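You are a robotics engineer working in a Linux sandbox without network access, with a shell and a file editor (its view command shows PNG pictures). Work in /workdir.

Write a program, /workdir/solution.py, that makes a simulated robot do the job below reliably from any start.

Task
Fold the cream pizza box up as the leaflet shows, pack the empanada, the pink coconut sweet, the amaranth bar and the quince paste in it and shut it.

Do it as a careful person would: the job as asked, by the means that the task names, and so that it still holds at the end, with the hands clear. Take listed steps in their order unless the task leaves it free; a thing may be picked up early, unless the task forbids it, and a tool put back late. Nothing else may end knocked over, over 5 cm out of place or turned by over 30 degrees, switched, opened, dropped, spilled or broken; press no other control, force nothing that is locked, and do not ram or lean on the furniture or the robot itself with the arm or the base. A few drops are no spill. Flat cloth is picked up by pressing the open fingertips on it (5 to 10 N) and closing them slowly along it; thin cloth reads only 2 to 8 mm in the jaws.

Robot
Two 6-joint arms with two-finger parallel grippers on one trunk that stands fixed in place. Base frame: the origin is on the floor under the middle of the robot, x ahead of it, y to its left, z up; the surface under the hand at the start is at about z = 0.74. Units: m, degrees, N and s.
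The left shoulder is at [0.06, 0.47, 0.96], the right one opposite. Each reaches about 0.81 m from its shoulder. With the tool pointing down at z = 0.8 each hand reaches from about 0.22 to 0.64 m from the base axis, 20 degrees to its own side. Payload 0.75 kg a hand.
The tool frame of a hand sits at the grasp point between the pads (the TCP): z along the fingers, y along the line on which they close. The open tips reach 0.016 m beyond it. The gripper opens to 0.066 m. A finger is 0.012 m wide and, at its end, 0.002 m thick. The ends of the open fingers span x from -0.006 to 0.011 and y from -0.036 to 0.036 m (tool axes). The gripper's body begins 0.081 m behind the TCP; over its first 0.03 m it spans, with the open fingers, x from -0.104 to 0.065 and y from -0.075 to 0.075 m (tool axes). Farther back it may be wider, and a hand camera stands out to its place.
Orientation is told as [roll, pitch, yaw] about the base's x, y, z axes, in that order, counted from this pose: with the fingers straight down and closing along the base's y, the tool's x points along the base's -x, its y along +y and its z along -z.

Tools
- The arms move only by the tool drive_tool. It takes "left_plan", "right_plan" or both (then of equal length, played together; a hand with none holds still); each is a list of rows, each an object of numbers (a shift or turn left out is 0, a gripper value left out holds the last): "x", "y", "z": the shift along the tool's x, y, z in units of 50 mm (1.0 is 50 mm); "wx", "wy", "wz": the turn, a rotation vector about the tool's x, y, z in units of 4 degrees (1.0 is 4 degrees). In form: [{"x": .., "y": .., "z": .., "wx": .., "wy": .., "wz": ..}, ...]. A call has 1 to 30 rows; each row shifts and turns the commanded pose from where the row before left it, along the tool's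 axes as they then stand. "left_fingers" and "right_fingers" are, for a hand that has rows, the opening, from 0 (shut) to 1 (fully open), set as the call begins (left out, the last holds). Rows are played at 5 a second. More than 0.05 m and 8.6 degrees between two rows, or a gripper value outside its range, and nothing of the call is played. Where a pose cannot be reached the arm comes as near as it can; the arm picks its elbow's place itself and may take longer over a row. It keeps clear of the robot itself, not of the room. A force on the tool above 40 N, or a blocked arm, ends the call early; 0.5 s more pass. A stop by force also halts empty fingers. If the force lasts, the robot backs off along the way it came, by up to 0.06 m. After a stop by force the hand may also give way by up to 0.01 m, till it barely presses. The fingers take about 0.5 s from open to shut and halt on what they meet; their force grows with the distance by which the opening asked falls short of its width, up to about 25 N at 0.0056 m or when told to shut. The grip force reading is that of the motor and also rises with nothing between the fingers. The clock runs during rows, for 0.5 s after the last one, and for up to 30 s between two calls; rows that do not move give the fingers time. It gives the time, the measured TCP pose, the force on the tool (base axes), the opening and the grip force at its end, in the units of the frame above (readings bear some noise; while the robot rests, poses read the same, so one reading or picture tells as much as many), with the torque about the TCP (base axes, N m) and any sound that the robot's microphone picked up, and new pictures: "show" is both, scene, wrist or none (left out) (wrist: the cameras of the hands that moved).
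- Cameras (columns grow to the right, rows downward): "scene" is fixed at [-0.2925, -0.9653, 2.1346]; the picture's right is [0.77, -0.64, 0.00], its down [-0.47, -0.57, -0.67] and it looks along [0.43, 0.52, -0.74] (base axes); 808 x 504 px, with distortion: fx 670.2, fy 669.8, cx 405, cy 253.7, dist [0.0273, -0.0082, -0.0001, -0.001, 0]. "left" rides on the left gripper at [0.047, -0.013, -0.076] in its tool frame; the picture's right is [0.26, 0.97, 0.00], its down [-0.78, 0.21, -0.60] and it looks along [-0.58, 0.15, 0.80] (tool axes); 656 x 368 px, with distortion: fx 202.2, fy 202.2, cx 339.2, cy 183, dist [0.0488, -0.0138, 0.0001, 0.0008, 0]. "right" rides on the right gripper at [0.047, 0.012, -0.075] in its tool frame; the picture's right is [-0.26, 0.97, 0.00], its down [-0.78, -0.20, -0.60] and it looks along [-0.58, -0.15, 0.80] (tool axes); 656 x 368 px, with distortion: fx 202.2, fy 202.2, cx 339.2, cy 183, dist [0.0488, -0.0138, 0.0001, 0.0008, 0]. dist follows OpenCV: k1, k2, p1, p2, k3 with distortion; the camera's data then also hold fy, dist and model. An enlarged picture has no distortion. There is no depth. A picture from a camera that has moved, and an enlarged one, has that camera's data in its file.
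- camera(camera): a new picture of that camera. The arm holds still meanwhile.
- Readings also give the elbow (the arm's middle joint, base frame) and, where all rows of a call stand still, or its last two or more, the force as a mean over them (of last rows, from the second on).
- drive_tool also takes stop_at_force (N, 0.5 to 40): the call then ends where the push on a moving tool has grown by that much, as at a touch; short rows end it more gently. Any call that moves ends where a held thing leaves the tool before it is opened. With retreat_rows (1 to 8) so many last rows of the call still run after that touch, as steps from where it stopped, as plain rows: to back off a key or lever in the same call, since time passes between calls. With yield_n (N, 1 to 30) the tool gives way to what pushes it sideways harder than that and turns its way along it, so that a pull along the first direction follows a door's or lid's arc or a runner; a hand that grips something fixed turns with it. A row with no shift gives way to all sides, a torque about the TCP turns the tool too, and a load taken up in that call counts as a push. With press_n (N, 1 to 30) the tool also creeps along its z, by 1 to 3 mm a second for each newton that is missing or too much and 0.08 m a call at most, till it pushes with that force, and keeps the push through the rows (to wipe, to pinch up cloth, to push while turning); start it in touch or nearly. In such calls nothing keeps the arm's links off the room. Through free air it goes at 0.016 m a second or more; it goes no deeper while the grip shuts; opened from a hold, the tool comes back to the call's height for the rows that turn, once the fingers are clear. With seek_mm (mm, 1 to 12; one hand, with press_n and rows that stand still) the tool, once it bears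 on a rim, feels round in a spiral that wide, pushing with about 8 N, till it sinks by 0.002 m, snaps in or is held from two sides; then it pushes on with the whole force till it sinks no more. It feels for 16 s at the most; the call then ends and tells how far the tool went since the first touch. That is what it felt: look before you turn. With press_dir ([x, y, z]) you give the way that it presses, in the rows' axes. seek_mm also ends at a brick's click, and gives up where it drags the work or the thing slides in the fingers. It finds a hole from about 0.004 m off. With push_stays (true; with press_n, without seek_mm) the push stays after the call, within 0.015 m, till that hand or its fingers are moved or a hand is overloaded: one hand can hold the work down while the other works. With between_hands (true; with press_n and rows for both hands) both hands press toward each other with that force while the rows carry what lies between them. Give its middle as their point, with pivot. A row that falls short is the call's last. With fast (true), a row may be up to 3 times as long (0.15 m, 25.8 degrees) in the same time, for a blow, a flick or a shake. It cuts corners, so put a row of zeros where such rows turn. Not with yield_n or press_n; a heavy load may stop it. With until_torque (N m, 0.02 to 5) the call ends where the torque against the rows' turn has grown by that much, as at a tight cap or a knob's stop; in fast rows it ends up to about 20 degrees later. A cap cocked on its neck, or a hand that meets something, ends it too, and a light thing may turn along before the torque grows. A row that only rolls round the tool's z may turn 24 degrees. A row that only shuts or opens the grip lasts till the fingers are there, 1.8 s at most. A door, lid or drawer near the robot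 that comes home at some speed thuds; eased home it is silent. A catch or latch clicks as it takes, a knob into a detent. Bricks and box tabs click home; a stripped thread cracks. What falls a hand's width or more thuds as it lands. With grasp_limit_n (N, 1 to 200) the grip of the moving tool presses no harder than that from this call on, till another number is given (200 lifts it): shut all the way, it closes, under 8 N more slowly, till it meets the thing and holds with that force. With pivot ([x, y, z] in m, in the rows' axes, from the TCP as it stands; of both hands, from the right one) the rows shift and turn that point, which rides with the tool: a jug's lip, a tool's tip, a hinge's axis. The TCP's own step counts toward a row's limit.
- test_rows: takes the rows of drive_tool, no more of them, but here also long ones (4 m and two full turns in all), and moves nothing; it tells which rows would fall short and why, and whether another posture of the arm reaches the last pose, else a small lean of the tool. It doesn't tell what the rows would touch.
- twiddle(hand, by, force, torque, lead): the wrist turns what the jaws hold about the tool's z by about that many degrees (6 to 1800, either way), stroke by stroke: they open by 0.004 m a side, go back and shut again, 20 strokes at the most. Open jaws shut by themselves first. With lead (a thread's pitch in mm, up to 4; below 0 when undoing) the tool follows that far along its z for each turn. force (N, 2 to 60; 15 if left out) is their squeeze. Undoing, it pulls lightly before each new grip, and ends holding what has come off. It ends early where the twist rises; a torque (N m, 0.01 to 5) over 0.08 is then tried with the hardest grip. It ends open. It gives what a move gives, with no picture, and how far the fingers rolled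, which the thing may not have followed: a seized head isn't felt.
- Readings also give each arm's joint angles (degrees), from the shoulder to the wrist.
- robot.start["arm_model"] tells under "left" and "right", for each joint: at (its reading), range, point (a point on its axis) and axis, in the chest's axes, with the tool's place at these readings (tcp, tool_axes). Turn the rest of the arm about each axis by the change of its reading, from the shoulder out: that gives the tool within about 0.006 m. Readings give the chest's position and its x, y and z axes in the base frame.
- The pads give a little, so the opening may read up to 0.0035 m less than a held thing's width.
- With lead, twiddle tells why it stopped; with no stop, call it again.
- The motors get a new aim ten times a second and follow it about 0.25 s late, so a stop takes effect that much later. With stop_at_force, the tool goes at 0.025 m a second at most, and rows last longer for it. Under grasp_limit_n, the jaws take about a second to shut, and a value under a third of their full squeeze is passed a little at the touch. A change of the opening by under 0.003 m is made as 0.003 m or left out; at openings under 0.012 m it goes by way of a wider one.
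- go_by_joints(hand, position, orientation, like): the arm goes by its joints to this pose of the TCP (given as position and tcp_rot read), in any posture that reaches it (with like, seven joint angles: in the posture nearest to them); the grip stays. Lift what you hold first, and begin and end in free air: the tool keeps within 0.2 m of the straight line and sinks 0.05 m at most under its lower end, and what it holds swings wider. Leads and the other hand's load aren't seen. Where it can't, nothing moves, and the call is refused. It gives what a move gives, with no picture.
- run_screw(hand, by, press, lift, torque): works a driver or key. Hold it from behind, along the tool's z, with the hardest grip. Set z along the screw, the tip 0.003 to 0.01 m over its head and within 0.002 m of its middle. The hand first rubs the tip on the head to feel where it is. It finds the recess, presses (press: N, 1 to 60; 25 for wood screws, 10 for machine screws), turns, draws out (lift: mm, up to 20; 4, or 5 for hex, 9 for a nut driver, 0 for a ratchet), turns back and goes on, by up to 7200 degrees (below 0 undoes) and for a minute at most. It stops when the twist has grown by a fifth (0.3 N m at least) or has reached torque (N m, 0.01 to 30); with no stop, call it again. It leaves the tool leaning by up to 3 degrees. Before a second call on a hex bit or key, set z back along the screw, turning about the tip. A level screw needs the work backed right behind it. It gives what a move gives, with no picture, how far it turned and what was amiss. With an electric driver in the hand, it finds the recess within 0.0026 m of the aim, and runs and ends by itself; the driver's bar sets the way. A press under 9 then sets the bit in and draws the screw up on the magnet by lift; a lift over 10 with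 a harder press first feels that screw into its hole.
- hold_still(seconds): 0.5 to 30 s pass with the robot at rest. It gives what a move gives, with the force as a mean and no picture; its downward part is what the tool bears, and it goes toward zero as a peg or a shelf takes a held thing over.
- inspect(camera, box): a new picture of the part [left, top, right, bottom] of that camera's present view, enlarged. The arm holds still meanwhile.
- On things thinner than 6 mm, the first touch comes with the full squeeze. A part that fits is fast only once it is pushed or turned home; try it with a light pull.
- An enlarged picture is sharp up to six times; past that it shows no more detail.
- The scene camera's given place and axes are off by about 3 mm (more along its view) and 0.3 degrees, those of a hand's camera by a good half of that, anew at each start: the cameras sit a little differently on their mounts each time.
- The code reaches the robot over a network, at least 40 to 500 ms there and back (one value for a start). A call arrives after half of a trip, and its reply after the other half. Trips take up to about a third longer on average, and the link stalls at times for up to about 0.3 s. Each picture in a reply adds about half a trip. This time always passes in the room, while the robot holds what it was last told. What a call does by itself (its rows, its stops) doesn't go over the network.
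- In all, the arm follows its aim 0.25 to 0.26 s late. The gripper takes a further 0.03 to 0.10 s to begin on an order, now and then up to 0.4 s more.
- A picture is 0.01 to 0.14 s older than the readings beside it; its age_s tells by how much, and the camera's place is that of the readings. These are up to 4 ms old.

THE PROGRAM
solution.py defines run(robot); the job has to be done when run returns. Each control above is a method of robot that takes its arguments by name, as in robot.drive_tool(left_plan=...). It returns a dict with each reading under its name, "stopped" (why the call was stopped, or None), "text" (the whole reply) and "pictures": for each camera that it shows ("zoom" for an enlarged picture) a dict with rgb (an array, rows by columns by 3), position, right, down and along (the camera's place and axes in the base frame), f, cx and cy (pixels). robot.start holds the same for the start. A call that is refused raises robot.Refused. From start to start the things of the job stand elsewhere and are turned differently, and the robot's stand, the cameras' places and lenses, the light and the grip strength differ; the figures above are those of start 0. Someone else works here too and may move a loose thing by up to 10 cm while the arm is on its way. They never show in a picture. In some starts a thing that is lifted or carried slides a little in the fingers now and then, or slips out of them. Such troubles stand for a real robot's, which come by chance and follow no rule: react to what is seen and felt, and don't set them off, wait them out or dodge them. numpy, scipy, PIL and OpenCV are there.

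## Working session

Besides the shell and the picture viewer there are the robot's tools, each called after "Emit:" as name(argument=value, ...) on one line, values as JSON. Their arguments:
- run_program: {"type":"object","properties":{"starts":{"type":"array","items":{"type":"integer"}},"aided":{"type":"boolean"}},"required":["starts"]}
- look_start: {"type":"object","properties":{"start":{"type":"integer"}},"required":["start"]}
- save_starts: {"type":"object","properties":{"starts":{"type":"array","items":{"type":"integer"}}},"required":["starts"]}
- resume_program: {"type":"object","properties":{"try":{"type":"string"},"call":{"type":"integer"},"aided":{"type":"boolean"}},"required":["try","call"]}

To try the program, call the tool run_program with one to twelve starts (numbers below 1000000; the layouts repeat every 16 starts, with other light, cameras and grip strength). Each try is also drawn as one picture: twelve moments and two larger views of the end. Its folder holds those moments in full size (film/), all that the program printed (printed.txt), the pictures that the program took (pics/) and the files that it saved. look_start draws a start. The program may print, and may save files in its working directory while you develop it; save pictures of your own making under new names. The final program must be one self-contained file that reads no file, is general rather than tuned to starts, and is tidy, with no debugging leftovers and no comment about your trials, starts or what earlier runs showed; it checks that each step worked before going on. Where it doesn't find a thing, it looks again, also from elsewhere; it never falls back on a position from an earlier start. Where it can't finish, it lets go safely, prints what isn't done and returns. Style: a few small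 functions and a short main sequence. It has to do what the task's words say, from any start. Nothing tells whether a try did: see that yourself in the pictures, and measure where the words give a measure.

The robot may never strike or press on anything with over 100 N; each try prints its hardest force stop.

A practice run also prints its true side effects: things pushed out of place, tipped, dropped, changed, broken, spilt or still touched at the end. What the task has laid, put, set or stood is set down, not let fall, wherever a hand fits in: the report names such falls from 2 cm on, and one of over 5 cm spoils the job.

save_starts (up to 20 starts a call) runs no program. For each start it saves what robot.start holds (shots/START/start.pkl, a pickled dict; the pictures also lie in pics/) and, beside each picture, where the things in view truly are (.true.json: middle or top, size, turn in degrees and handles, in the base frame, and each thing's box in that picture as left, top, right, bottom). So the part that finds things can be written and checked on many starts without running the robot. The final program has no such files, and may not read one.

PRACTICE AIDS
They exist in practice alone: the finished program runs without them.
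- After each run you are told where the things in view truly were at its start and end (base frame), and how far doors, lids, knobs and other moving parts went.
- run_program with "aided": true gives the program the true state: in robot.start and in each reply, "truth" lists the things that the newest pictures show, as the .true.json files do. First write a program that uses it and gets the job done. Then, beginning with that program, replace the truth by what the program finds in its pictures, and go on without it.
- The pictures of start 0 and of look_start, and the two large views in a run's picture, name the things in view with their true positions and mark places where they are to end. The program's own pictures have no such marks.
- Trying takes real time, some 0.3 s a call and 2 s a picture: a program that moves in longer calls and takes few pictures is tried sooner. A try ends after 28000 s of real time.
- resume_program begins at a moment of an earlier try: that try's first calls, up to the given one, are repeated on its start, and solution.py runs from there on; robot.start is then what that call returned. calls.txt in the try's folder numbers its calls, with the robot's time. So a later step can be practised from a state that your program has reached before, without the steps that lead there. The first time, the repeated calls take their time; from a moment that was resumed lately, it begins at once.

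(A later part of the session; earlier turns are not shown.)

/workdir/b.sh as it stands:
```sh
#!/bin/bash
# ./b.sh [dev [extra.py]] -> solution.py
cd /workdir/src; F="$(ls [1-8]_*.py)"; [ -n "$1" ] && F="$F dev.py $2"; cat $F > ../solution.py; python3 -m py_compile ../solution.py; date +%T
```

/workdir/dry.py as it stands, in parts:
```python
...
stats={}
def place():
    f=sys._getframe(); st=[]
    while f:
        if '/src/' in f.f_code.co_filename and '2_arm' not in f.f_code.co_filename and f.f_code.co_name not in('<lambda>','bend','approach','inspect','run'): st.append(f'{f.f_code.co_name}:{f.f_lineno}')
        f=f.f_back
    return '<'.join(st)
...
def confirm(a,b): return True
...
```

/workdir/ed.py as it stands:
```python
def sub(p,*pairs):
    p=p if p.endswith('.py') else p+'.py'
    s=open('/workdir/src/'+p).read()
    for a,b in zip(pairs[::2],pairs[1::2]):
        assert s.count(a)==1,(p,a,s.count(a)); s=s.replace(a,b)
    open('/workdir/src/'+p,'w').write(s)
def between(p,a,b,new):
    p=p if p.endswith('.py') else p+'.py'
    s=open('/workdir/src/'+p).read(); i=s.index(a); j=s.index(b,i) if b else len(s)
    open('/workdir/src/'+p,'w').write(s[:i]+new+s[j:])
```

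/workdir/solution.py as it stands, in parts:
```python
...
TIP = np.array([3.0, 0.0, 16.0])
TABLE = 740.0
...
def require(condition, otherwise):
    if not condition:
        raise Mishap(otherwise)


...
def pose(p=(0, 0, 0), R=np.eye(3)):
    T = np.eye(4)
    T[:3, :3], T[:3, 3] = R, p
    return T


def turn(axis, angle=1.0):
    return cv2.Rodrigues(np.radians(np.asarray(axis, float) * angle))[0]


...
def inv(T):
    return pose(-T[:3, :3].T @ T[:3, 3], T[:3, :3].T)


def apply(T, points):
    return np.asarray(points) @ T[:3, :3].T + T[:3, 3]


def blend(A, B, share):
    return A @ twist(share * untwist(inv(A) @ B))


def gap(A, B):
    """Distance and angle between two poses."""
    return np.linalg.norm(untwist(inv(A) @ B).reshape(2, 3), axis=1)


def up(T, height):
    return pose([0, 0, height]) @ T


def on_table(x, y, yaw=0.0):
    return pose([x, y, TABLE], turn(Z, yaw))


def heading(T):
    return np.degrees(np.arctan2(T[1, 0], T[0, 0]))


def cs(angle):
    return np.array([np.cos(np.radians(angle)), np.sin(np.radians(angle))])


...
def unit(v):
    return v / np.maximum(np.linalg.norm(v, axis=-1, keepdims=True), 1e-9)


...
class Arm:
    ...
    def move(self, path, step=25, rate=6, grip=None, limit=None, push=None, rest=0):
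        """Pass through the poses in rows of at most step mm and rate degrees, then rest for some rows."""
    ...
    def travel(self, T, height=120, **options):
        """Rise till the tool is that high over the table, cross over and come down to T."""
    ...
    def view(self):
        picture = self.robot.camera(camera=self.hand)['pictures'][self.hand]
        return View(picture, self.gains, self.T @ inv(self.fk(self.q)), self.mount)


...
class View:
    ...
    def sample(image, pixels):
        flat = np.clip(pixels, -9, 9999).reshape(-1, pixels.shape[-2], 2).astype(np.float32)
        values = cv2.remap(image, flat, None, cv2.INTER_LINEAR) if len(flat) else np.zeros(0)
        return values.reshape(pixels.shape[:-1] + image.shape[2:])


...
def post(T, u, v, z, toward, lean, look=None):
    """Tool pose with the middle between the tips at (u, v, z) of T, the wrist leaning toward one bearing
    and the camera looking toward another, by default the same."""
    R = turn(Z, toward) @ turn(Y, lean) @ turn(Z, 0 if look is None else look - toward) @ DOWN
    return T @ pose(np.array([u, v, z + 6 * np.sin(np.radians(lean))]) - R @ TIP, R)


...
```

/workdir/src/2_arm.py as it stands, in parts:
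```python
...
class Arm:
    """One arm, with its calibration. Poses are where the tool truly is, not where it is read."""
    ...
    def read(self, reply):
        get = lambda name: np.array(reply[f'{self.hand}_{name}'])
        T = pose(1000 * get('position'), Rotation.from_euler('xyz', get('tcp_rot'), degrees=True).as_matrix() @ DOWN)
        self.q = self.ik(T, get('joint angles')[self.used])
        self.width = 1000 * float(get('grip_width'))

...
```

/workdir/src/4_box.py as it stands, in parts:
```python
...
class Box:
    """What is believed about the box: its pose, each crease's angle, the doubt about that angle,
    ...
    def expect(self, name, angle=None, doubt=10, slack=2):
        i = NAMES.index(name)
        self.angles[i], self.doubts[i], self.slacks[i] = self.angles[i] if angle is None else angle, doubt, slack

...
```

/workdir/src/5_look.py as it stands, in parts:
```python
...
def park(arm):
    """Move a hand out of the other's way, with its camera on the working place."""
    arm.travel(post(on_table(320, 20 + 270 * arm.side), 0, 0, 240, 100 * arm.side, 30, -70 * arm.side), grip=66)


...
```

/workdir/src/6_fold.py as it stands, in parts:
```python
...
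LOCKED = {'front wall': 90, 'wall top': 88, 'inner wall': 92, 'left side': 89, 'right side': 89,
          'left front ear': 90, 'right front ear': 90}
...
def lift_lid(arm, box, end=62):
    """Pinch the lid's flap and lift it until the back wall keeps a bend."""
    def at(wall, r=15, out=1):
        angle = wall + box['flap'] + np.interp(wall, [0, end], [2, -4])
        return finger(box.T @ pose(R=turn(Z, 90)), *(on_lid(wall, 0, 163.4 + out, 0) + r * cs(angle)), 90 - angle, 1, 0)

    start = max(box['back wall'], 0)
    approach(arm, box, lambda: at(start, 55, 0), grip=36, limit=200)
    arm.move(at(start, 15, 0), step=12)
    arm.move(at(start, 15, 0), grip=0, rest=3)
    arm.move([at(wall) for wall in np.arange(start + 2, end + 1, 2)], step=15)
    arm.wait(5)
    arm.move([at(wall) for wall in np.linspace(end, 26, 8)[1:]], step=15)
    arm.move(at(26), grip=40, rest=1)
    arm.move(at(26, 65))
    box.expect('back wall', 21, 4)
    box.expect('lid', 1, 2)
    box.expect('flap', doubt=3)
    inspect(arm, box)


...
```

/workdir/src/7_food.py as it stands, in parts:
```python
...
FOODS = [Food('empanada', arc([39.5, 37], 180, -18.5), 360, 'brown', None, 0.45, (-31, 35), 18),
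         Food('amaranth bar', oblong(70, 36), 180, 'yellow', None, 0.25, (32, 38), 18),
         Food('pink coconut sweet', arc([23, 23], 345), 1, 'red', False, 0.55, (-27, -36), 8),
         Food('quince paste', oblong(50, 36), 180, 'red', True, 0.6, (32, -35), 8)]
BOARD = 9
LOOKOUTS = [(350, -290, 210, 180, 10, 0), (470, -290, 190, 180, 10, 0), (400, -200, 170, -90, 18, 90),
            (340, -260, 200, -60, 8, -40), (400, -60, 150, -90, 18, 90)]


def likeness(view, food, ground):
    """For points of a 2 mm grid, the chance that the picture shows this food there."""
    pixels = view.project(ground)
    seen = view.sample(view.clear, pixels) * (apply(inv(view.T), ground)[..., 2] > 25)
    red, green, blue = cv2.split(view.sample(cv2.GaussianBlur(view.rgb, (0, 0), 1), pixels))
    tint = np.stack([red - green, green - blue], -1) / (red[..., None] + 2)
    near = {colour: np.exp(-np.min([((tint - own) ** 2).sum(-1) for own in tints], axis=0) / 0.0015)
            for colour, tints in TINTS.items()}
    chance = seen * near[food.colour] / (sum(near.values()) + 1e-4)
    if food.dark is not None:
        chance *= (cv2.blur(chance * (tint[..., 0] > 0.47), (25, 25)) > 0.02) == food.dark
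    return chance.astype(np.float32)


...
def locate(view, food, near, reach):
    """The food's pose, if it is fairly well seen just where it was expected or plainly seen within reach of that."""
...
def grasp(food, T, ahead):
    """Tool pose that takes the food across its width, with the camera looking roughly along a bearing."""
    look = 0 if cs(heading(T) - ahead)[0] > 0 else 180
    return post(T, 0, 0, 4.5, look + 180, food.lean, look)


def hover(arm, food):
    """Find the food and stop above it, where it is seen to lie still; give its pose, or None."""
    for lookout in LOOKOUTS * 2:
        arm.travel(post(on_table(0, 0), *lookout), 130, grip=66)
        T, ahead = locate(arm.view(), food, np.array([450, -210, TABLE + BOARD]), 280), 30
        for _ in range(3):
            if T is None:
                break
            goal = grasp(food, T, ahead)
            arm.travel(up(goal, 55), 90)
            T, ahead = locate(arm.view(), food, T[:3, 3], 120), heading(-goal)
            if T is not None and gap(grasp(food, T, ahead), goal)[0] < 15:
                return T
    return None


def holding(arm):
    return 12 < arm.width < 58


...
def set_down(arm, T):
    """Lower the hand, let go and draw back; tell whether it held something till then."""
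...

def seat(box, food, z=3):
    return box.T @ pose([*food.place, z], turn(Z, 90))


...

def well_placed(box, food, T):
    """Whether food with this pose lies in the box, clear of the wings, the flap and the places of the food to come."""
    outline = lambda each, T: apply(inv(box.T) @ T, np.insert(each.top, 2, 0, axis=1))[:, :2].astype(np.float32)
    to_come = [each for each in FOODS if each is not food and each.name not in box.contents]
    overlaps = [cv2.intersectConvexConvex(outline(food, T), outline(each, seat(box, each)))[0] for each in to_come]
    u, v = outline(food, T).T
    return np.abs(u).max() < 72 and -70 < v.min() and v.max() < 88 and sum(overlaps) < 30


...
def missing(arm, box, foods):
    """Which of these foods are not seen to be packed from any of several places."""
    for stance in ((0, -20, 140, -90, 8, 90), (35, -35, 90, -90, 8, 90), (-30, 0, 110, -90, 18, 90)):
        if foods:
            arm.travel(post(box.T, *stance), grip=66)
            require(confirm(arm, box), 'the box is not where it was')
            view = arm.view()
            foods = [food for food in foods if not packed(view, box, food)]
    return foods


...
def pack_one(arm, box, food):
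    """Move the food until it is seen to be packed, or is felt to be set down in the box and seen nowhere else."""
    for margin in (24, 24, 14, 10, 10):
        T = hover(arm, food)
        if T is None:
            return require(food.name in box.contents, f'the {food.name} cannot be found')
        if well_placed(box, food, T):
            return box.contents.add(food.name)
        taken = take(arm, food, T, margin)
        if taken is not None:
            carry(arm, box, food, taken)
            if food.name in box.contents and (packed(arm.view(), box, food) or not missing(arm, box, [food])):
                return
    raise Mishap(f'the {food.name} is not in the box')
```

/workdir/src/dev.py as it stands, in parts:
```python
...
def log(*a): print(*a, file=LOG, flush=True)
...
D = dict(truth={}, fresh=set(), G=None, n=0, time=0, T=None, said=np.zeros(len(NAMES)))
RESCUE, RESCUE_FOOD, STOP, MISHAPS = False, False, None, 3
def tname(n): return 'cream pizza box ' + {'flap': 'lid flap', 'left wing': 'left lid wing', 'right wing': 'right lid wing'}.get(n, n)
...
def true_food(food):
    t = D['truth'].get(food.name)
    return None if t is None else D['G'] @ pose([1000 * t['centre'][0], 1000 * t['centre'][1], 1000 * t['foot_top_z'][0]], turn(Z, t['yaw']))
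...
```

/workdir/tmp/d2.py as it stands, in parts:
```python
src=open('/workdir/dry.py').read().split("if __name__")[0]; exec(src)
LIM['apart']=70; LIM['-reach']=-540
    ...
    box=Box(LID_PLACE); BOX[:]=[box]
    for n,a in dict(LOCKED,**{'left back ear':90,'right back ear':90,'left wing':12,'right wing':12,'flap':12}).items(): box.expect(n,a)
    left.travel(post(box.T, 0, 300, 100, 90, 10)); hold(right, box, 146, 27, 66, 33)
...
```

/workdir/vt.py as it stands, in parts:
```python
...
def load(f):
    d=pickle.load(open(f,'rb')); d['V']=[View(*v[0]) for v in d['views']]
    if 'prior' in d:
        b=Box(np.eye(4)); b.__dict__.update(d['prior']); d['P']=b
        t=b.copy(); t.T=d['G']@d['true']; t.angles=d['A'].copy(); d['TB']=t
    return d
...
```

```bash
cd /workdir && grep -n -E 'take|put|set_down' runs/076_start72/trace.txt | tail -32 | cut -c1-150; python3 - <<'E'
import pickle,glob
for n in (112,113,114,115,119):
    f=glob.glob('runs/076_start72/data/%03d_*'%n)[0]; d=pickle.load(open(f,'rb')); print(n,d['tag'],d['truth']['pink coconut sweet'])
E
cat tmp/sv2.py
```

```text
80:1226.3 set_down:1301 r5 +[11,36,5.7] -[46,36,5.6] w35.1 g3 F[-6,-7,6] |F|11/1  
81:1227.9 set_down:1303 r4 +[7,37,4.8] -[50,37,4.6] w43.1 g0 F[-6,-8,5] |F|12/1  
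82:1230.1 set_down:1304 r8 +[9,28,79.6] -[53,28,79.8] w43.1 g0 F[-0,0,-7] |F|7/1  
86:1241.2 take:1282 r7 +[71,-191,28.3] -[71,-257,28.2] w66.0 g0 F[1,1,5] |F|5/1  
87:1242.2 take:1285 r2 +[71,-191,23.7] -[70,-257,23.7] w66.0 g0 F[0,-0,4] |F|4/1  
88:1243.2 take:1285 r2 +[71,-191,20.5] -[71,-257,20.5] w66.0 g0 F[0,0,3] |F|3/1  
89:1244.2 take:1285 r2 +[71,-191,16.3] -[71,-257,16.3] w66.0 g0 F[0,1,4] |F|4/1  
90:1245.2 take:1285 r2 +[71,-191,11.6] -[70,-257,11.6] w66.0 g0 F[-0,-0,5] |F|5/1  
91:1246.2 take:1285 r2 +[71,-191,9.8] -[71,-257,9.8] w66.0 g0 F[-1,0,7] |F|7/0  
92:1247.3 take:1285 r2 +[72,-191,9.6] -[72,-257,9.5] w66.0 g0 F[-6,-3,15] |F|16/1  
93:1248.3 take:1285 r2 +[74,-190,9.8] -[73,-256,9.5] w66.0 g0 F[-7,-3,21] |F|22/1  
94:1249.3 take:1292 r2 +[71,-192,9.8] -[70,-258,9.9] w66.0 g0 F[11,5,-6] |F|14/0  
95:1253.1 take:1293 r8 +[70,-202,10.9] -[70,-247,11.0] w44.8 g5 F[4,3,-1] |F|5/1  
96:1254.5 take:1294 r4 +[73,-201,39.9] -[73,-246,40.0] w44.8 g5 F[-2,-0,-8] |F|8/1  
97:1259.4 put:1729 r21 +[-49,-97,64.7] -[-4,-97,64.6] w44.8 g5 F[-8,-8,1] |F|12/1  
98:1261.2 put:1731 r4 +[-53,-97,64.3] -[1,-96,64.4] w53.8 g0 F[-1,-3,1] |F|3/1  
99:1266.2 put:1732 r6 +[-26,-96,63.7] -[-26,-96,63.7] w0.0 g5 F[-2,-3,2] |F|5/0  
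103:1279.2 take:1282 r7 +[-33,-111,28.1] -[-33,-177,28.2] w66.0 g0 F[1,1,4] |F|5/1  
104:1280.2 take:1285 r2 +[-33,-111,24.1] -[-33,-177,24.3] w66.0 g0 F[0,1,4] |F|4/1  
105:1281.2 take:1285 r2 +[-33,-111,20.4] -[-33,-177,20.6] w66.0 g0 F[1,1,4] |F|5/1  
106:1282.2 take:1285 r2 +[-33,-111,16.8] -[-33,-177,17.0] w66.0 g0 F[-0,0,4] |F|5/1  
107:1283.2 take:1285 r2 +[-33,-111,12.5] -[-33,-177,12.7] w66.0 g0 F[-0,2,4] |F|5/1  
108:1284.2 take:1285 r2 +[-33,-111,10.3] -[-33,-177,10.3] w66.0 g0 F[-0,0,7] |F|7/1  
109:1285.2 take:1285 r2 +[-32,-111,9.9] -[-32,-177,9.9] w66.0 g0 F[-4,-2,16] |F|16/1  
110:1286.2 take:1285 r2 +[-31,-111,10.1] -[-31,-177,10.0] w66.0 g0 F[-7,-6,22] |F|24/1  
111:1287.2 take:1292 r2 +[-33,-112,10.1] -[-34,-178,10.3] w66.0 g0 F[4,4,-8] |F|10/1  
112:1290.8 take:1293 r8 +[-33,-123,11.8] -[-33,-167,11.8] w44.3 g5 F[6,7,-1] |F|9/1  
113:1292.2 take:1294 r4 +[-32,-121,41.0] -[-32,-165,41.0] w44.3 g4 F[-0,0,-7] |F|7/1  
114:1299.5 put:1320 r24 +[-40,-35,66.0] -[-15,-35,66.0] w24.6 g0 F[3,5,0] |F|6/1  stopped in row 24 (right hand): the held
115:1300.3 put:1320 lJ +[-39,349,241.3] -[-102,329,246.7] w66.0 g0 F[5,-1,1] |F|5/2  
116:1301.1 put:1320 rJ +[-27,-36,66.0] -[-27,-36,66.0] w0.0 g18 F[-8,-9,1] |F|12/4  
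117:1303.2 put:1322 r1 +[-26,-36,66.1] -[-26,-36,66.1] w0.0 g17 F[-6,-6,0] |F|9/3  
112 hover {'name': 'pink coconut sweet', 'centre': [0.372, -0.189, 0.75], 'size': [0.046, 0.046, 0.021], 'yaw': -94.0, 'tilt': 180, 'foot_top_z': [0.74, 0.761]}
113 put {'name': 'pink coconut sweet', 'centre': [0.373, -0.186, 0.781], 'size': [0.046, 0.046, 0.021], 'yaw': -95.0, 'tilt': 177, 'foot_top_z': [0.769, 0.792]}
114 put {'name': 'pink coconut sweet', 'centre': [0.369, -0.103, 0.761], 'size': [0.046, 0.046, 0.021], 'yaw': 0.0, 'tilt': 137, 'foot_top_z': [0.737, 0.785]}
115 hover {'name': 'pink coconut sweet', 'centre': [0.369, -0.103, 0.761], 'size': [0.046, 0.046, 0.021], 'yaw': 0.0, 'tilt': 137, 'foot_top_z': [0.737, 0.785]}
119 hover {'name': 'pink coconut sweet', 'centre': [0.369, -0.103, 0.761], 'size': [0.046, 0.046, 0.021], 'yaw': 0.0, 'tilt': 137, 'foot_top_z': [0.737, 0.785]}
"""sv2.py RUN:n[:view] ... raw views from several runs"""
exec(open('/workdir/vt.py').read())
ims=[]
for a in sys.argv[1:]:
    r,n,*k=a.split(':'); d=pickle.load(open(glob.glob('/workdir/runs/%s*/data/%03d_*.pkl'%(r,int(n)))[0],'rb'))
    v=d['views'][int(k[0]) if k else 0]; im=v[0][0]['rgb'][...,::-1].copy(); cv2.putText(im,a+' '+d['tag']+' '+v[1]+' %s'%v[0][1].round(2),(4,16),0,.5,(0,255,255),1); ims.append(im)
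sheet(ims,2)
```

View /workdir/runs/076_start72/pics/989_zoom.png

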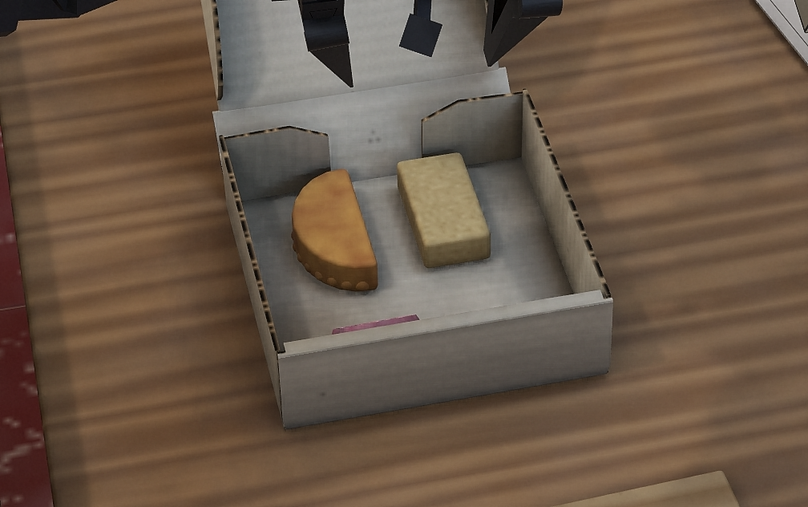

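```bash
cd /workdir && grep -E 'STOP (put|take|set_down|carry)' runs/0[5-7]*/log.txt | cut -c1-130; for s in 64 66; do echo == $s; sed -n '/MARK open_lid/,/MARK pack/p' runs/075_start$s/log.txt | cut -c1-110; grep -B3 -A3 -E '(put|take).*held' runs/075_start$s/trace.txt | cut -c1-140; done
```

```text
runs/075_start64/log.txt:  STOP put stopped in row 7 (right hand): the held thing left the tool; the comma
runs/075_start66/log.txt:  STOP take stopped in row 4 (right hand): the held thing left the tool; the comma
runs/076_start72/log.txt:  STOP put stopped in row 24 (right hand): the held thing left the tool; the comm
== 64
MARK open_lid 1387.9 [411. -48.] 2 FW89 WT89 IW90 BW90 LID21 LF62 SL90 FL90 BL91 WL93 SR89 FR90 BR90 WR100 51:
105 pack BW43
106 hover empa 0.75 [-2  1  0 12] [  68 -335    9] -96
  width 35.0 z 15.4
108 put LID8 | OFF [ 0 -3  0] WR+15
109 put  | LOST 0.31 [ 0 -2  1]
111 packed empa 0.88 [1 1 0 0] [-33  35   3] -88
  width 35.0 z 15.4
115 put  | LOST 0.27 [ 0 -1  0] WR+15
117 packed amar 0.75 [2 0 0 1] [30 41  3] -89
  width 44.8 z 14.3
120 put  | OFF [-1 -2  1] WR+15
  STOP put stopped in row 7 (right hand): the held thing left the tool; the comma
121 put  | OFF [-1 -3  1]
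  width 44.8 z 14.3
124 put  | OFF [-1 -2  1] WR+15
127 packed pink 0.91 [ 0 -1  0  0] [-28 -34   3] -82
  width 29.4 z 14.3
131 put  | LOST 0.32 [-1 -2  1]
132 put quin 0.67 [ 2  1  2 13] [ 30 -34  60] -89
133 packed quin 0.89 [-1 -2  0 -3] [ 31 -33   3] -89
135 packed empa 0.88 [1 1 0 0] [-33  35   3] -88
136 packed amar 0.74 [2 0 0 1] [30 41  3] -89
137 packed pink 0.88 [1 0 0 0] [-28 -33   3] -82
138 packed quin 0.56 None [ 31 -33   3] -89
139 missing  | LOST 0.30 [-1 -1  0]
140 packed quin 0.89 [ 1 -2  0  1] [ 31 -33   3] -89
MARK pack 1662.9 [411. -48.] 2 FW89 WT89 IW90 BW43 LID8 LF62 SL90 FL90 BL91 WL93 SR89 FR90 BR90 WR100 56:13
1529.6 take:1289 r2 +[-20,-303,11.9] -[-21,-369,11.9] w66.1 g0 F[6,2,-9] |F|11/1  
1533.4 take:1290 r8 +[-20,-314,12.3] -[-21,-358,12.3] w44.8 g4 F[6,1,-2] |F|6/1  
1535.0 take:1291 r4 +[-18,-313,41.5] -[-19,-358,41.5] w44.8 g5 F[-3,-1,-9] |F|10/1  
1539.5 put:1317 r24 +[-28,-249,42.9] -[-14,-267,42.8] w22.7 g0 F[-2,-0,0] |F|2/1  stopped in row 7 (right hand): the held 
1540.5 put:1317 lJ +[-49,355,244.0] -[-111,336,249.5] w65.5 g0 F[2,0,2] |F|3/3  
1541.5 put:1317 rJ +[-22,-252,44.0] -[-22,-252,44.0] w0.0 g10 F[-10,-5,1] |F|11/4  
1545.8 put:1317 r17 +[-27,-40,66.7] -[-27,-40,66.7] w0.0 g11 F[-11,-12,2] |F|16/3  
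== 66
MARK open_lid 1136.9 [405. -34.] 2 FW89 WT88 IW92 BW43 LID8 LF62 SL90 FL90 BL90 WL94 SR89 FR90 BR91 WR101 46:3
  STOP take stopped in row 4 (right hand): the held thing left the tool; the comma
  width 0.0 z 15.4
90 hover empa 0.85 [-6  2  0 -1] [  95 -198    9] 33
  width 35.3 z 15.4
92 put  | OFF [-2 -4  0]
95 packed empa 0.89 [-2  1  0  0] [-34  36   3] 92
  width 34.7 z 15.4
101 packed amar 0.62 [-2 -1  0 -1] [31 41  3] 93
102 hover pink 0.83 [-2 -4  0  0] [ 150 -264    9] -52
  width 45.1 z 14.3
107 packed pink 0.94 [ 0 -1  0  0] [-28 -34   3] 40
  width 30.2 z 14.3
110 put  | OFF [ 0 -4  1]
112 put quin 0.69 [ 0  0  0 12] [ 32 -32  62] 92
113 packed quin 0.91 [0 1 0 1] [ 31 -34   3] 91
115 packed empa 0.86 [-2  3  0  0] [-34  36   3] 92
116 packed amar 0.58 [-2  1  0  3] [31 41  3] 93
117 packed pink 0.86 [ 0 -1  0  0] [-28 -34   3] 40
118 packed quin 0.60 [-6  3  0  1] [ 31 -34   3] 91
MARK pack 1376.2 [405. -34.] 2 FW89 WT88 IW92 BW43 LID8 LF62 SL90 FL90 BL90 WL94 SR89 FR90 BR91 WR101 51:26
1176.8 take:1282 r2 +[74,-176,11.5] -[108,-226,11.5] w60.9 g0 F[-1,1,8] |F|8/3  
1178.1 take:1289 r2 +[70,-178,12.6] -[104,-228,12.3] w60.9 g0 F[6,4,-6] |F|9/4  
1182.2 take:1290 r8 +[78,-188,14.6] -[99,-217,14.4] w35.3 g5 F[8,5,0] |F|10/3  
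1184.5 take:1291 r4 +[86,-193,44.7] -[98,-209,44.5] w20.2 g0 F[2,2,1] |F|3/1  stopped in row 4 (right hand): the held 
1185.5 take:1291 lJ +[-36,347,238.7] -[-99,327,244.5] w65.9 g0 F[5,-2,-1] |F|6/4  
1186.4 take:1291 rJ +[92,-202,44.6] -[92,-202,44.6] w0.0 g5 F[-0,-1,-8] |F|8/5  
1188.9 hover:1258 r3 +[91,-201,112.6] -[91,-201,112.6] w0.0 g4 F[-1,-2,-7] |F|7/5  
```

```bash
cd /workdir && python3 tmp/sv2.py 076_start72:118 076_start72:119 076_start72:117 076_start72:114 && echo ok
```

```text
ok
```

View /workdir/tmp/a.png

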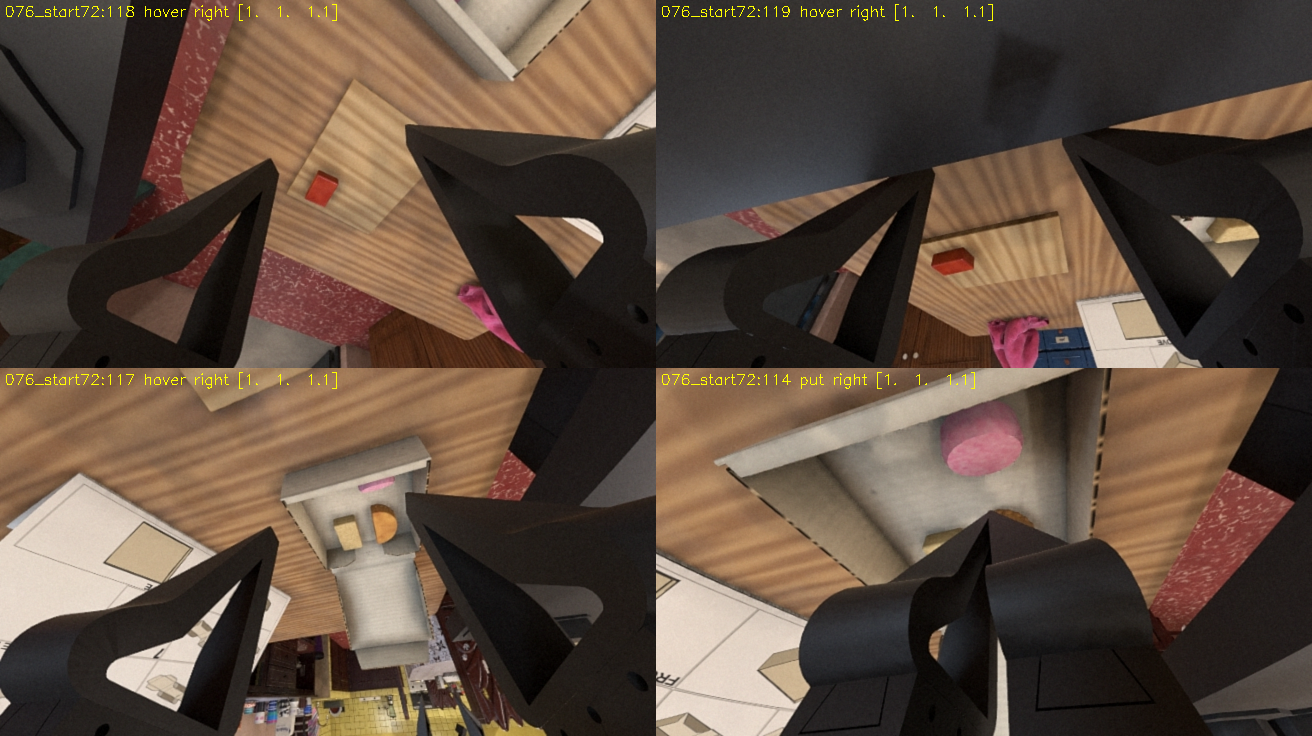

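```bash
cd /workdir && cat tmp/fl.py; python3 tmp/fl.py 076_start72:120 && echo ok
```

```text
"""fl.py RUN:n ... raw view + likeness map with true (green) and found (red) outlines"""
exec(open('/workdir/vt.py').read()); exec(open('/workdir/src/7_food.py').read())
ims=[]
for a in sys.argv[1:]:
    r,n=a.split(':'); d=pickle.load(open(glob.glob('/workdir/runs/%s*/data/%03d_food.pkl'%(r,int(n)))[0],'rb'))
    v=View(*d['views'][-1][0]); food=[x for x in FOODS if x.name==d['food']][0]; t=d['truth'][food.name]
    R=d['G']@pose([1000*t['centre'][0],1000*t['centre'][1],1000*t['foot_top_z'][0]],turn(Z,t['yaw']))
    im=v.rgb.clip(0,255).astype(np.uint8)[...,::-1].copy(); s,T=spot(v,food,d['near'],min(d['reach'],120))
    steps=np.arange(-92,92,2.); L=likeness(v,food,np.stack([*np.meshgrid(steps,steps),np.full((92,92),14)],-1)+d['near'])
    L=cv2.cvtColor(cv2.resize((L*255).astype(np.uint8),None,fx=4,fy=4),cv2.COLOR_GRAY2BGR)
    for P,c in ((R,(0,255,0)),(T,(0,0,255))):
        W=apply(P,np.insert(food.top,2,14,axis=1)); cv2.polylines(im,[v.project(W).astype(np.int32)],True,c,1); cv2.polylines(L,[((W-d['near'])[:,:2]*2+186).astype(np.int32)],True,c,1)
    cv2.putText(im,a+' %s %.2f'%(d['tag'],s),(4,16),0,.5,(0,255,255),1); ims.append(np.hstack([im[:,120:560],L]))
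sheet(ims,2)
ok
```

View /workdir/tmp/a.png

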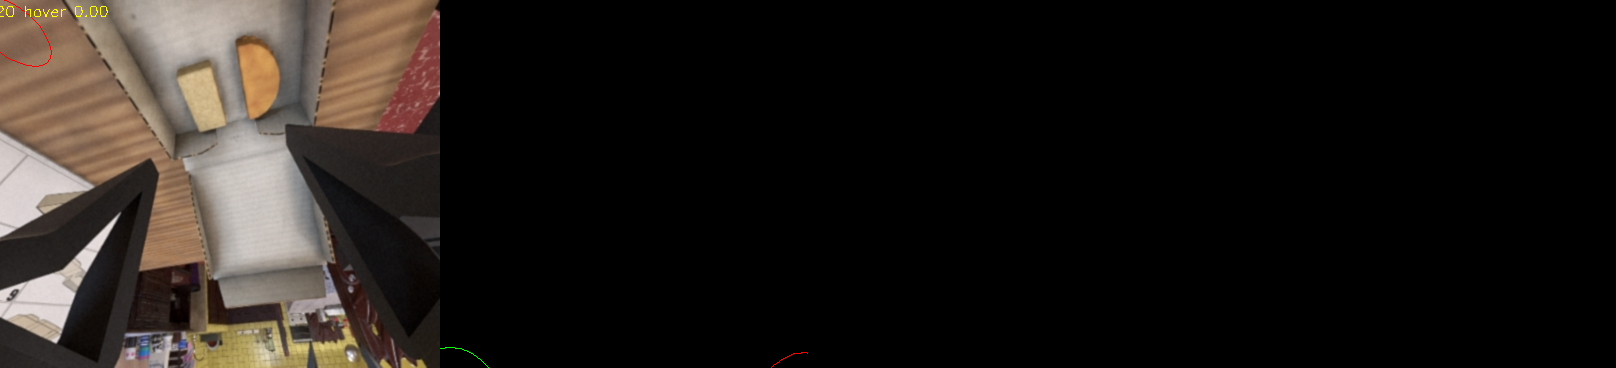

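```bash
cd /workdir && cp -r src tmp/src_075b && cat > tmp/e.py <<'E'
from ed import *
f='7_food.py'
sub(f,
"""LOOKOUTS = [(350, -290, 210, 180, 10, 0), (470, -290, 190, 180, 10, 0), (400, -200, 170, -90, 18, 90),
            (340, -260, 200, -60, 8, -40), (400, -60, 150, -90, 18, 90)]
""",
"""# Postures for looking over the table and into the box, as arguments of post().
OVER_TABLE = [(350, -290, 210, 180, 10, 0), (470, -290, 190, 180, 10, 0), (400, -200, 170, -90, 18, 90),
              (340, -260, 200, -60, 8, -40)]
OVER_BOX = [(0, -45, 130, -90, 0, 90), (35, -35, 90, -90, 8, 90), (-30, 0, 110, -90, 18, 90)]
""",
"""    seen = view.sample(view.clear, pixels) * (apply(inv(view.T), ground)[..., 2] > 25)
""",
"""    seen = view.sample(view.clear, pixels) * (apply(inv(view.T), ground)[..., 2] > 25) * (ground[..., 0] > 250)
""",
"""    look = 0 if cs(heading(T) - ahead)[0] > 0 else 180
""",
"""    turns = 90 if food.symmetry == 1 else 180
    look = turns * round((ahead - heading(T)) / turns)
""",
"each is not food and each.name not in box.contents", "each.name not in box.contents | {food.name}",
"    for stance in ((0, -20, 140, -90, 8, 90), (35, -35, 90, -90, 8, 90), (-30, 0, 110, -90, 18, 90)):\n", "    for stance in OVER_BOX:\n",
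"""    for margin in (24, 24, 14, 10, 10):
        T = hover(arm, food)
""",
"""    for margin, lean in zip((24, 24, 24, 14, 10, 10), food.lean - np.array([0, 0, 10, 14, 14, 0])):
        food = food._replace(lean=lean)
        T = hover(arm, box, food)
""")
between(f, "def hover(", "def holding(", '''def hover(arm, box, food):
    """Find the food and stop above it, where it is seen to lie still; give its pose, or None."""
    for lookout in 2 * ([post(on_table(0, 0), *each) for each in OVER_TABLE] + [post(box.T, *each) for each in OVER_BOX]):
        arm.travel(lookout, 130, grip=66)
        T, ahead = locate(arm.view(), food, np.array([450, -210, TABLE + BOARD]), 280), 30
        if T is not None and gap(T, box.T)[0] < 165:
            ahead = heading(box.T) + 90
        for _ in range(3):
            if T is None:
                break
            goal = grasp(food, T, ahead)
            arm.travel(up(goal, 55), 90)
            T, ahead = locate(arm.view(), food, T[:3, 3], 120), heading(-goal)
            if T is not None and gap(grasp(food, T, ahead), goal)[0] < 15:
                return T
    return None


''')
between(f, "def seat(", "def well_placed(", '''def seat(box, food, z=3, v=None):
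    return box.T @ pose([food.place[0], food.place[1] if v is None else v, z], turn(Z, 90))


def put(arm, box, food):
    """Carry the food low, lift it only to pass the front wall, see how it sits in the fingers and set it down."""
    at = lambda z, v=None: grasp(food, seat(box, food, z, v), heading(box.T) + 90)
    inside = food.top[:, 0].max() - 59
    if confirm(arm, box) and apply(inv(box.T), arm.T[:3, 3])[1] < -140:
        path = [at(39, -145), at(67, -140)]
    else:
        path = [up(arm.goal, at(67)[2, 3] - arm.goal[2, 3])]
    if holding(arm):
        arm.move(path + [at(67, inside), at(47, inside)], step=18)
    if holding(arm):
        require(confirm(arm, box), 'the box is not where it was')
        above = seat(box, food, 47, inside)[:3, 3]
        seen = locate(arm.view(), food, above, 24)
        slip = np.zeros(3) if seen is None else (seen[:3, 3] - above - (arm.T - at(47, inside))[:3, 3]) * [1, 1, 0]
        shift = pose(-unit(slip) * max(np.linalg.norm(slip) - 7, 0))
        arm.move(shift @ at(47), step=18)
        if holding(arm) and set_down(arm, shift @ at(3)):
            box.contents.add(food.name)


''')
E
PYTHONPATH=. python3 tmp/e.py; cat > src/x_slip.py <<'E'

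import random
put1, SLIPPED = put, set()
def put(arm, box, food):
    if food.name not in SLIPPED and holding(arm):
        SLIPPED.add(food.name)
        rng = random.Random(int(D['time']))
        k = D.setdefault('k0', rng.sample([1, 2, 2, 3], 4))[[f.name for f in FOODS].index(food.name)]
        at = lambda z, v=None: grasp(food, seat(box, food, z, v), heading(box.T) + 90)
        inside = food.top[:, 0].max() - 59
        if k == 1: path = [blend(arm.goal, at(39, -145), rng.uniform(0.6, 1))]
        if k == 2: path = [at(39, -145), at(67, -140), at(67, rng.uniform(-135, inside))]
        if k == 3: path = [at(39, -145), at(67, -140), at(67, inside), at(47, inside), blend(at(47, inside), at(47), rng.uniform(0, 0.5))]
        arm.move(path, step=18)
        s = apply(inv(box.T), apply(arm.T, TIP)).round()
        arm.move(arm.goal, grip=arm.width + 9, rest=3)
        arm.move(arm.goal, grip=0, limit=4, rest=5)
        arm.view(); arm.robot.camera(camera='scene'); t = D['truth'].get(food.name)
        log('INJECT', k, food.name[:4], s, 'FELL', apply(inv(D['G'] @ D['T']), true_food(food)[:3, 3]).round(), t['yaw'], t['tilt'], 'width %.0f' % arm.width)
        return
    return put1(arm, box, food)
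E
cat >> src/dev.py <<'E'
mark0 = mark
def mark(name, left, right, box):
    mark0(name, left, right, box)
    if name == 'pack' and D['T'] is not None: log('FOODS', *['%s %s y%d t%d;' % (f.name[:4], apply(inv(D['G'] @ D['T']), true_food(f)[:3, 3]).round().astype(int), D['truth'][f.name]['yaw'], D['truth'][f.name]['tilt']) for f in FOODS])
E
./b.sh dev x_slip.py; sed -n '/^def grasp/,/^def hover/p' solution.py; tail -c 300 src/dev.py | head -3; cat dry.py | head -50
```

```text
03:42:13
def grasp(food, T, ahead):
    """Tool pose that takes the food across its width, with the camera looking roughly along a bearing."""
    turns = 90 if food.symmetry == 1 else 180
    look = turns * round((ahead - heading(T)) / turns)
    return post(T, 0, 0, 4.5, look + 180, food.lean, look)


def hover(arm, box, food):
 mark(name, left, right, box):
    mark0(name, left, right, box)
    if name == 'pack' and D['T'] is not None: log('FOODS', *['%s %s y%d t%d;' % (f.name[:4], apply(inv(D['G'] @ D['T']), true_food(f)[:3, 3]).round().astype(int), D['truth'][f.name]['yaw'], D['truth'][f.name]['tilt']) for f in FOODS])
"""Offline: run the steps with arms that follow perfectly; report reach and clearances per function."""
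import sys, pickle, glob, numpy as np
from scipy.spatial import cKDTree
for f in sorted(glob.glob('/workdir/src/[1-8]_*.py')): exec(compile(open(f).read(),f,'exec'))
def block(x,y,z,s=9): return np.stack(np.meshgrid(*[np.linspace(a,b,max(2,int(abs(b-a)/s)+1)) for a,b in (x,y,z)]),-1).reshape(-1,3)
def cloud(w,hand):
    F=[[x,s*y,16-d] for s in (1,-1) for d in np.arange(0,88,6.) for x in np.linspace(-3-.37*d,9+.25*d,4) for y in (w/2+.08*min(d,60),w/2+min(2+.42*d,26))]
    c=-13 if hand=='left' else 12
    return np.array(F),np.vstack([block((-18,18),(-76,76),(-72,-97)),block((-28,28),(-30,30),(-97,-165)),block((25,66),(c-22,c+22),(-72,-112)),block((-105,-68),(-22,22),(-95,-135)),block((-68,-28),(-15,15),(-115,-135))])
LIM={'low':45,'-xmax':-590,'platf':20,'limit':4,'j5':20,'apart':36,'-reach':-565,'card':10}
stats={}
def place():
    f=sys._getframe(); st=[]
    while f:
        if '/src/' in f.f_code.co_filename and '2_arm' not in f.f_code.co_filename and f.f_code.co_name not in('<lambda>','bend','approach','inspect','run'): st.append(f'{f.f_code.co_name}:{f.f_lineno}')
        f=f.f_back
    return '<'.join(st)
def note(k,v,x=''):
    if v<LIM[k.split()[-1]]:
        d=stats.setdefault(place(),{})
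        if v<d.get(k,(9e9,))[0]: d[k]=(v,x)
GRID=np.stack([*np.meshgrid(np.arange(-135,136,7.),np.arange(-195,341,7.)),np.full((77,39),1.5)],-1).reshape(-1,3); GP=panel_at(GRID)
def check(a,q):
    C=[]
    for b,qq in ((a,q),(a.other,a.other.q)):
        T=b.true(qq); F,B=cloud(b.width,b.hand); _,p,_=b.chain(qq)
        C.append((apply(T,np.vstack([F,B])),np.vstack([np.linspace(p[2],p[4],25),np.linspace(p[4],apply(T,[0,0,-150]),5)]),apply(T,B),p))
    h=a.hand[0]; P,_,Bw,p=C[0]
    note(h+' low',Bw[:,2].min()-740); note(h+' -xmax',-(P[:,0]-np.maximum(P[:,2]-740,0)*.3).max()) if P[P[:,0].argmax(),1]>-230 else 0
    note(h+' platf',np.hypot(np.maximum(Bw[:,0]-185,0),np.maximum(Bw[:,2]-840,0)).min())
    note(h+' limit',np.minimum(q-a.low,a.high-q).min(),' q%s'%q.astype(int)); note(h+' j5',abs(q[4])); note(h+' -reach',-np.linalg.norm(p[4]-p[1]))
    if BOX:
        fr=BOX[0].frames(); W=np.vstack([apply(fr[i],GRID[GP==i]) for i in range(15)]); note(h+' card',cKDTree(W).query(Bw)[0].min())
    for i,j,m in ((0,0,0),(1,0,35),(0,1,35),(1,1,70)): note('apart',cKDTree(C[0][i]).query(C[1][j])[0].min()-m)
lead0=Arm.lead
def lead(a,q,push): a.__dict__.setdefault('todo',[]).append(q); return lead0(a,q,push)
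def play(a,commands,options):
    if a.hand+'_fingers' in options: a.width=options[a.hand+'_fingers']*66
    for q in a.todo: check(a,q)
    N[0]+=1; N[1]+=len(commands); a.todo=[]; a.q=a.aim; a.sent=commands[-1]
N=[0,0,0]; BOX=[]
def send(a,T): a.sent=T
Arm.lead,Arm.play,Arm.send,Arm.wait=lead,play,send,lambda a,s:None
def look(arm,box,*a,**k): N[2]+=1; return True
def confirm(a,b): return True
def hover(arm,food):
    for l in LOOKOUTS: arm.travel(post(on_table(0,0),*l),130,grip=66)
    T=up(on_table(*FOODAT),9); arm.travel(up(grasp(food,T,30),55),90); return T
FOODAT=(597,-330,113)
def holding(a): return True
```

```bash
cd /workdir && sed -n 50,80p dry.py; python3 - <<'E'
s=open('/workdir/dry.py').read()
s=s.replace("def hover(arm,food):\n    for l in LOOKOUTS: arm.travel(post(on_table(0,0),*l),130,grip=66)","def hover(arm,box,food):\n    for l in OVER_TABLE: arm.travel(post(on_table(0,0),*l),130,grip=66)\n    for l in OVER_BOX: arm.travel(post(box.T,*l),130,grip=66)")
open('/workdir/dry.py','w').write(s)
E
timeout 500 python3 dry.py 2>&1 | grep -E 'pack|Error|error|line|calls' | cut -c1-200
```

```text
def holding(a): return True
PK=[]
def packed(v,b,f): PK.append(1); return True
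Arm.view=lambda a:None
CL=[]
def clicked(a): return bool(CL)
pf0=press_front
def press_front(*a): CL.append(1); pf0(*a)
def locate(*a): return None
def calibrate(arm,box,play,n=0,c0=calibrate):
    try: c0(arm,box,play)
    except Mishap as e:
        if 'reach' in str(e): raise
def sight(*a): return None
def white_balance(v): return np.ones(3)
class Stub: start=pickle.load(open('/workdir/shots/1/start.pkl','rb'))
if __name__=='__main__':
    left,right=Arm(Stub,'left'),Arm(Stub,'right'); left.other,right.other=right,left
    box=Box(on_table(*map(float,sys.argv[1:4])) if len(sys.argv)>3 else on_table(430,63,1)); BOX.append(box)
    try:
        for step,_ in STEPS:
            step(left,right,box)
    finally:
        for k,d in stats.items(): print(k,'; '.join(f'{n}={v:.0f}{w}' for n,(v,w) in d.items()))
        print('moves, rows, looks',N)
  File "/workdir/dry.py", line 72, in <module>
  File "/workdir/src/8_main.py", line 18, in calibrate_left
  File "/workdir/dry.py", line 61, in calibrate
  File "/workdir/src/5_look.py", line 65, in calibrate
AttributeError: 'NoneType' object has no attribute 'balance'
```

```bash
cd /workdir && cat tmp/d2.py | head -20; cat > tmp/d3.py <<'E'
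__name__='x'
exec(open('/workdir/dry.py').read())
left,right=Arm(Stub,'left'),Arm(Stub,'right'); left.other,right.other=right,left
for P in ((395,-45,0),(420,-30,6)):
  for less in (0,10,14):
    stats.clear(); box=Box(on_table(*P)); BOX[:]=[box]
    for n,a in {**LOCKED,'back wall':43,'lid':7,'flap':60,'left wing':92,'right wing':95,'left back ear':90,'right back ear':90}.items(): box.expect(n,a)
    park(left)
    for f in FOODS:
        f=f._replace(lean=f.lean-less)
        try:
            hover(right,box,f); right.width=36; put(right,box,f)
        except Mishap as e: print(P,less,f.name,e)
    print(P,less,[(k,'; '.join(f'{n}={v:.0f}{w}' for n,(v,w) in d.items())) for k,d in stats.items() if k])
E
timeout 500 python3 tmp/d3.py 2>&1 | cut -c1-500
```

```text
src=open('/workdir/dry.py').read().split("if __name__")[0]; exec(src)
LIM['apart']=70; LIM['-reach']=-540
for v in (258,248,238,228):
    left,right=Arm(Stub,'left'),Arm(Stub,'right'); left.other,right.other=right,left
    box=Box(LID_PLACE); BOX[:]=[box]
    for n,a in dict(LOCKED,**{'left back ear':90,'right back ear':90,'left wing':12,'right wing':12,'flap':12}).items(): box.expect(n,a)
    left.travel(post(box.T, 0, 300, 100, 90, 10)); hold(right, box, 146, 27, 66, 33)
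    for args in (('left wing', 1, 155, 5, v, 8, 4),('right wing', -1, 155, 5, v, 15, -15)):
        stats.clear(); sweep(left,box,*args); m={}
        for d in stats.values():
            for k,(x,_) in d.items(): m[k]=min(m.get(k,9e9),round(x))
        print(v,args[0],m)
(395, -45, 0) 0 [('park:22', 'l -reach=-570')]
(395, -45, 0) 10 [('put:147', 'r -reach=-572'), ('set_down:119<put:148', 'r -reach=-571'), ('set_down:120<put:148', 'r -reach=-570'), ('set_down:122<put:148', 'r -reach=-570'), ('set_down:123<put:148', 'r -reach=-572')]
(395, -45, 0) 14 [('put:147', 'r -reach=-583'), ('set_down:119<put:148', 'r -reach=-583'), ('set_down:120<put:148', 'r -reach=-581'), ('set_down:122<put:148', 'r -reach=-581'), ('set_down:123<put:148', 'r -reach=-585'), ('put:140', 'r -reach=-572')]
(420, -30, 6) 0 [('put:147', 'r -reach=-576'), ('set_down:119<put:148', 'r -reach=-575'), ('set_down:120<put:148', 'r -reach=-574'), ('set_down:122<put:148', 'r -reach=-574'), ('set_down:123<put:148', 'r -reach=-573')]
(420, -30, 6) 10 [('put:147', 'r -reach=-601; r limit=3 q[ 49  67  25   5  81 -47]'), ('set_down:119<put:148', 'r limit=1 q[ 49  69  28   5  77 -47]; r -reach=-600'), ('set_down:120<put:148', 'r limit=0 q[ 49  70  28   5  76 -47]; r -reach=-599'), ('set_down:122<put:148', 'r limit=0 q[ 49  70  28   5  76 -47]; r -reach=-599'), ('set_down:123<put:148', 'r limit=1 q[ 49  68  29   5  76 -47]; r -reach=-601'), ('put:140', 'r -reach=-580')]
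(420, -30, 6) 14 amaranth bar the right hand cannot reach there
(420, -30, 6) 14 [('put:147', 'r -reach=-587'), ('set_down:119<put:148', 'r -reach=-586'), ('set_down:123<put:148', 'r -reach=-592'), ('put:140', 'r -reach=-590; r -xmax=-596'), ('set_down:120<put:148', 'r -reach=-585'), ('set_down:122<put:148', 'r -reach=-585')]
```

```bash
cd /workdir && sed -i 's/np.array(\[0, 0, 10, 14, 14, 0\])/np.array([0, 0, 8, 8, 12, 0])/' src/7_food.py && sed -i 's/MISHAPS = False, False, None, 3/MISHAPS = False, False, None, 2/' src/dev.py && ./b.sh dev x_slip.py
```

```text
03:43:24
```

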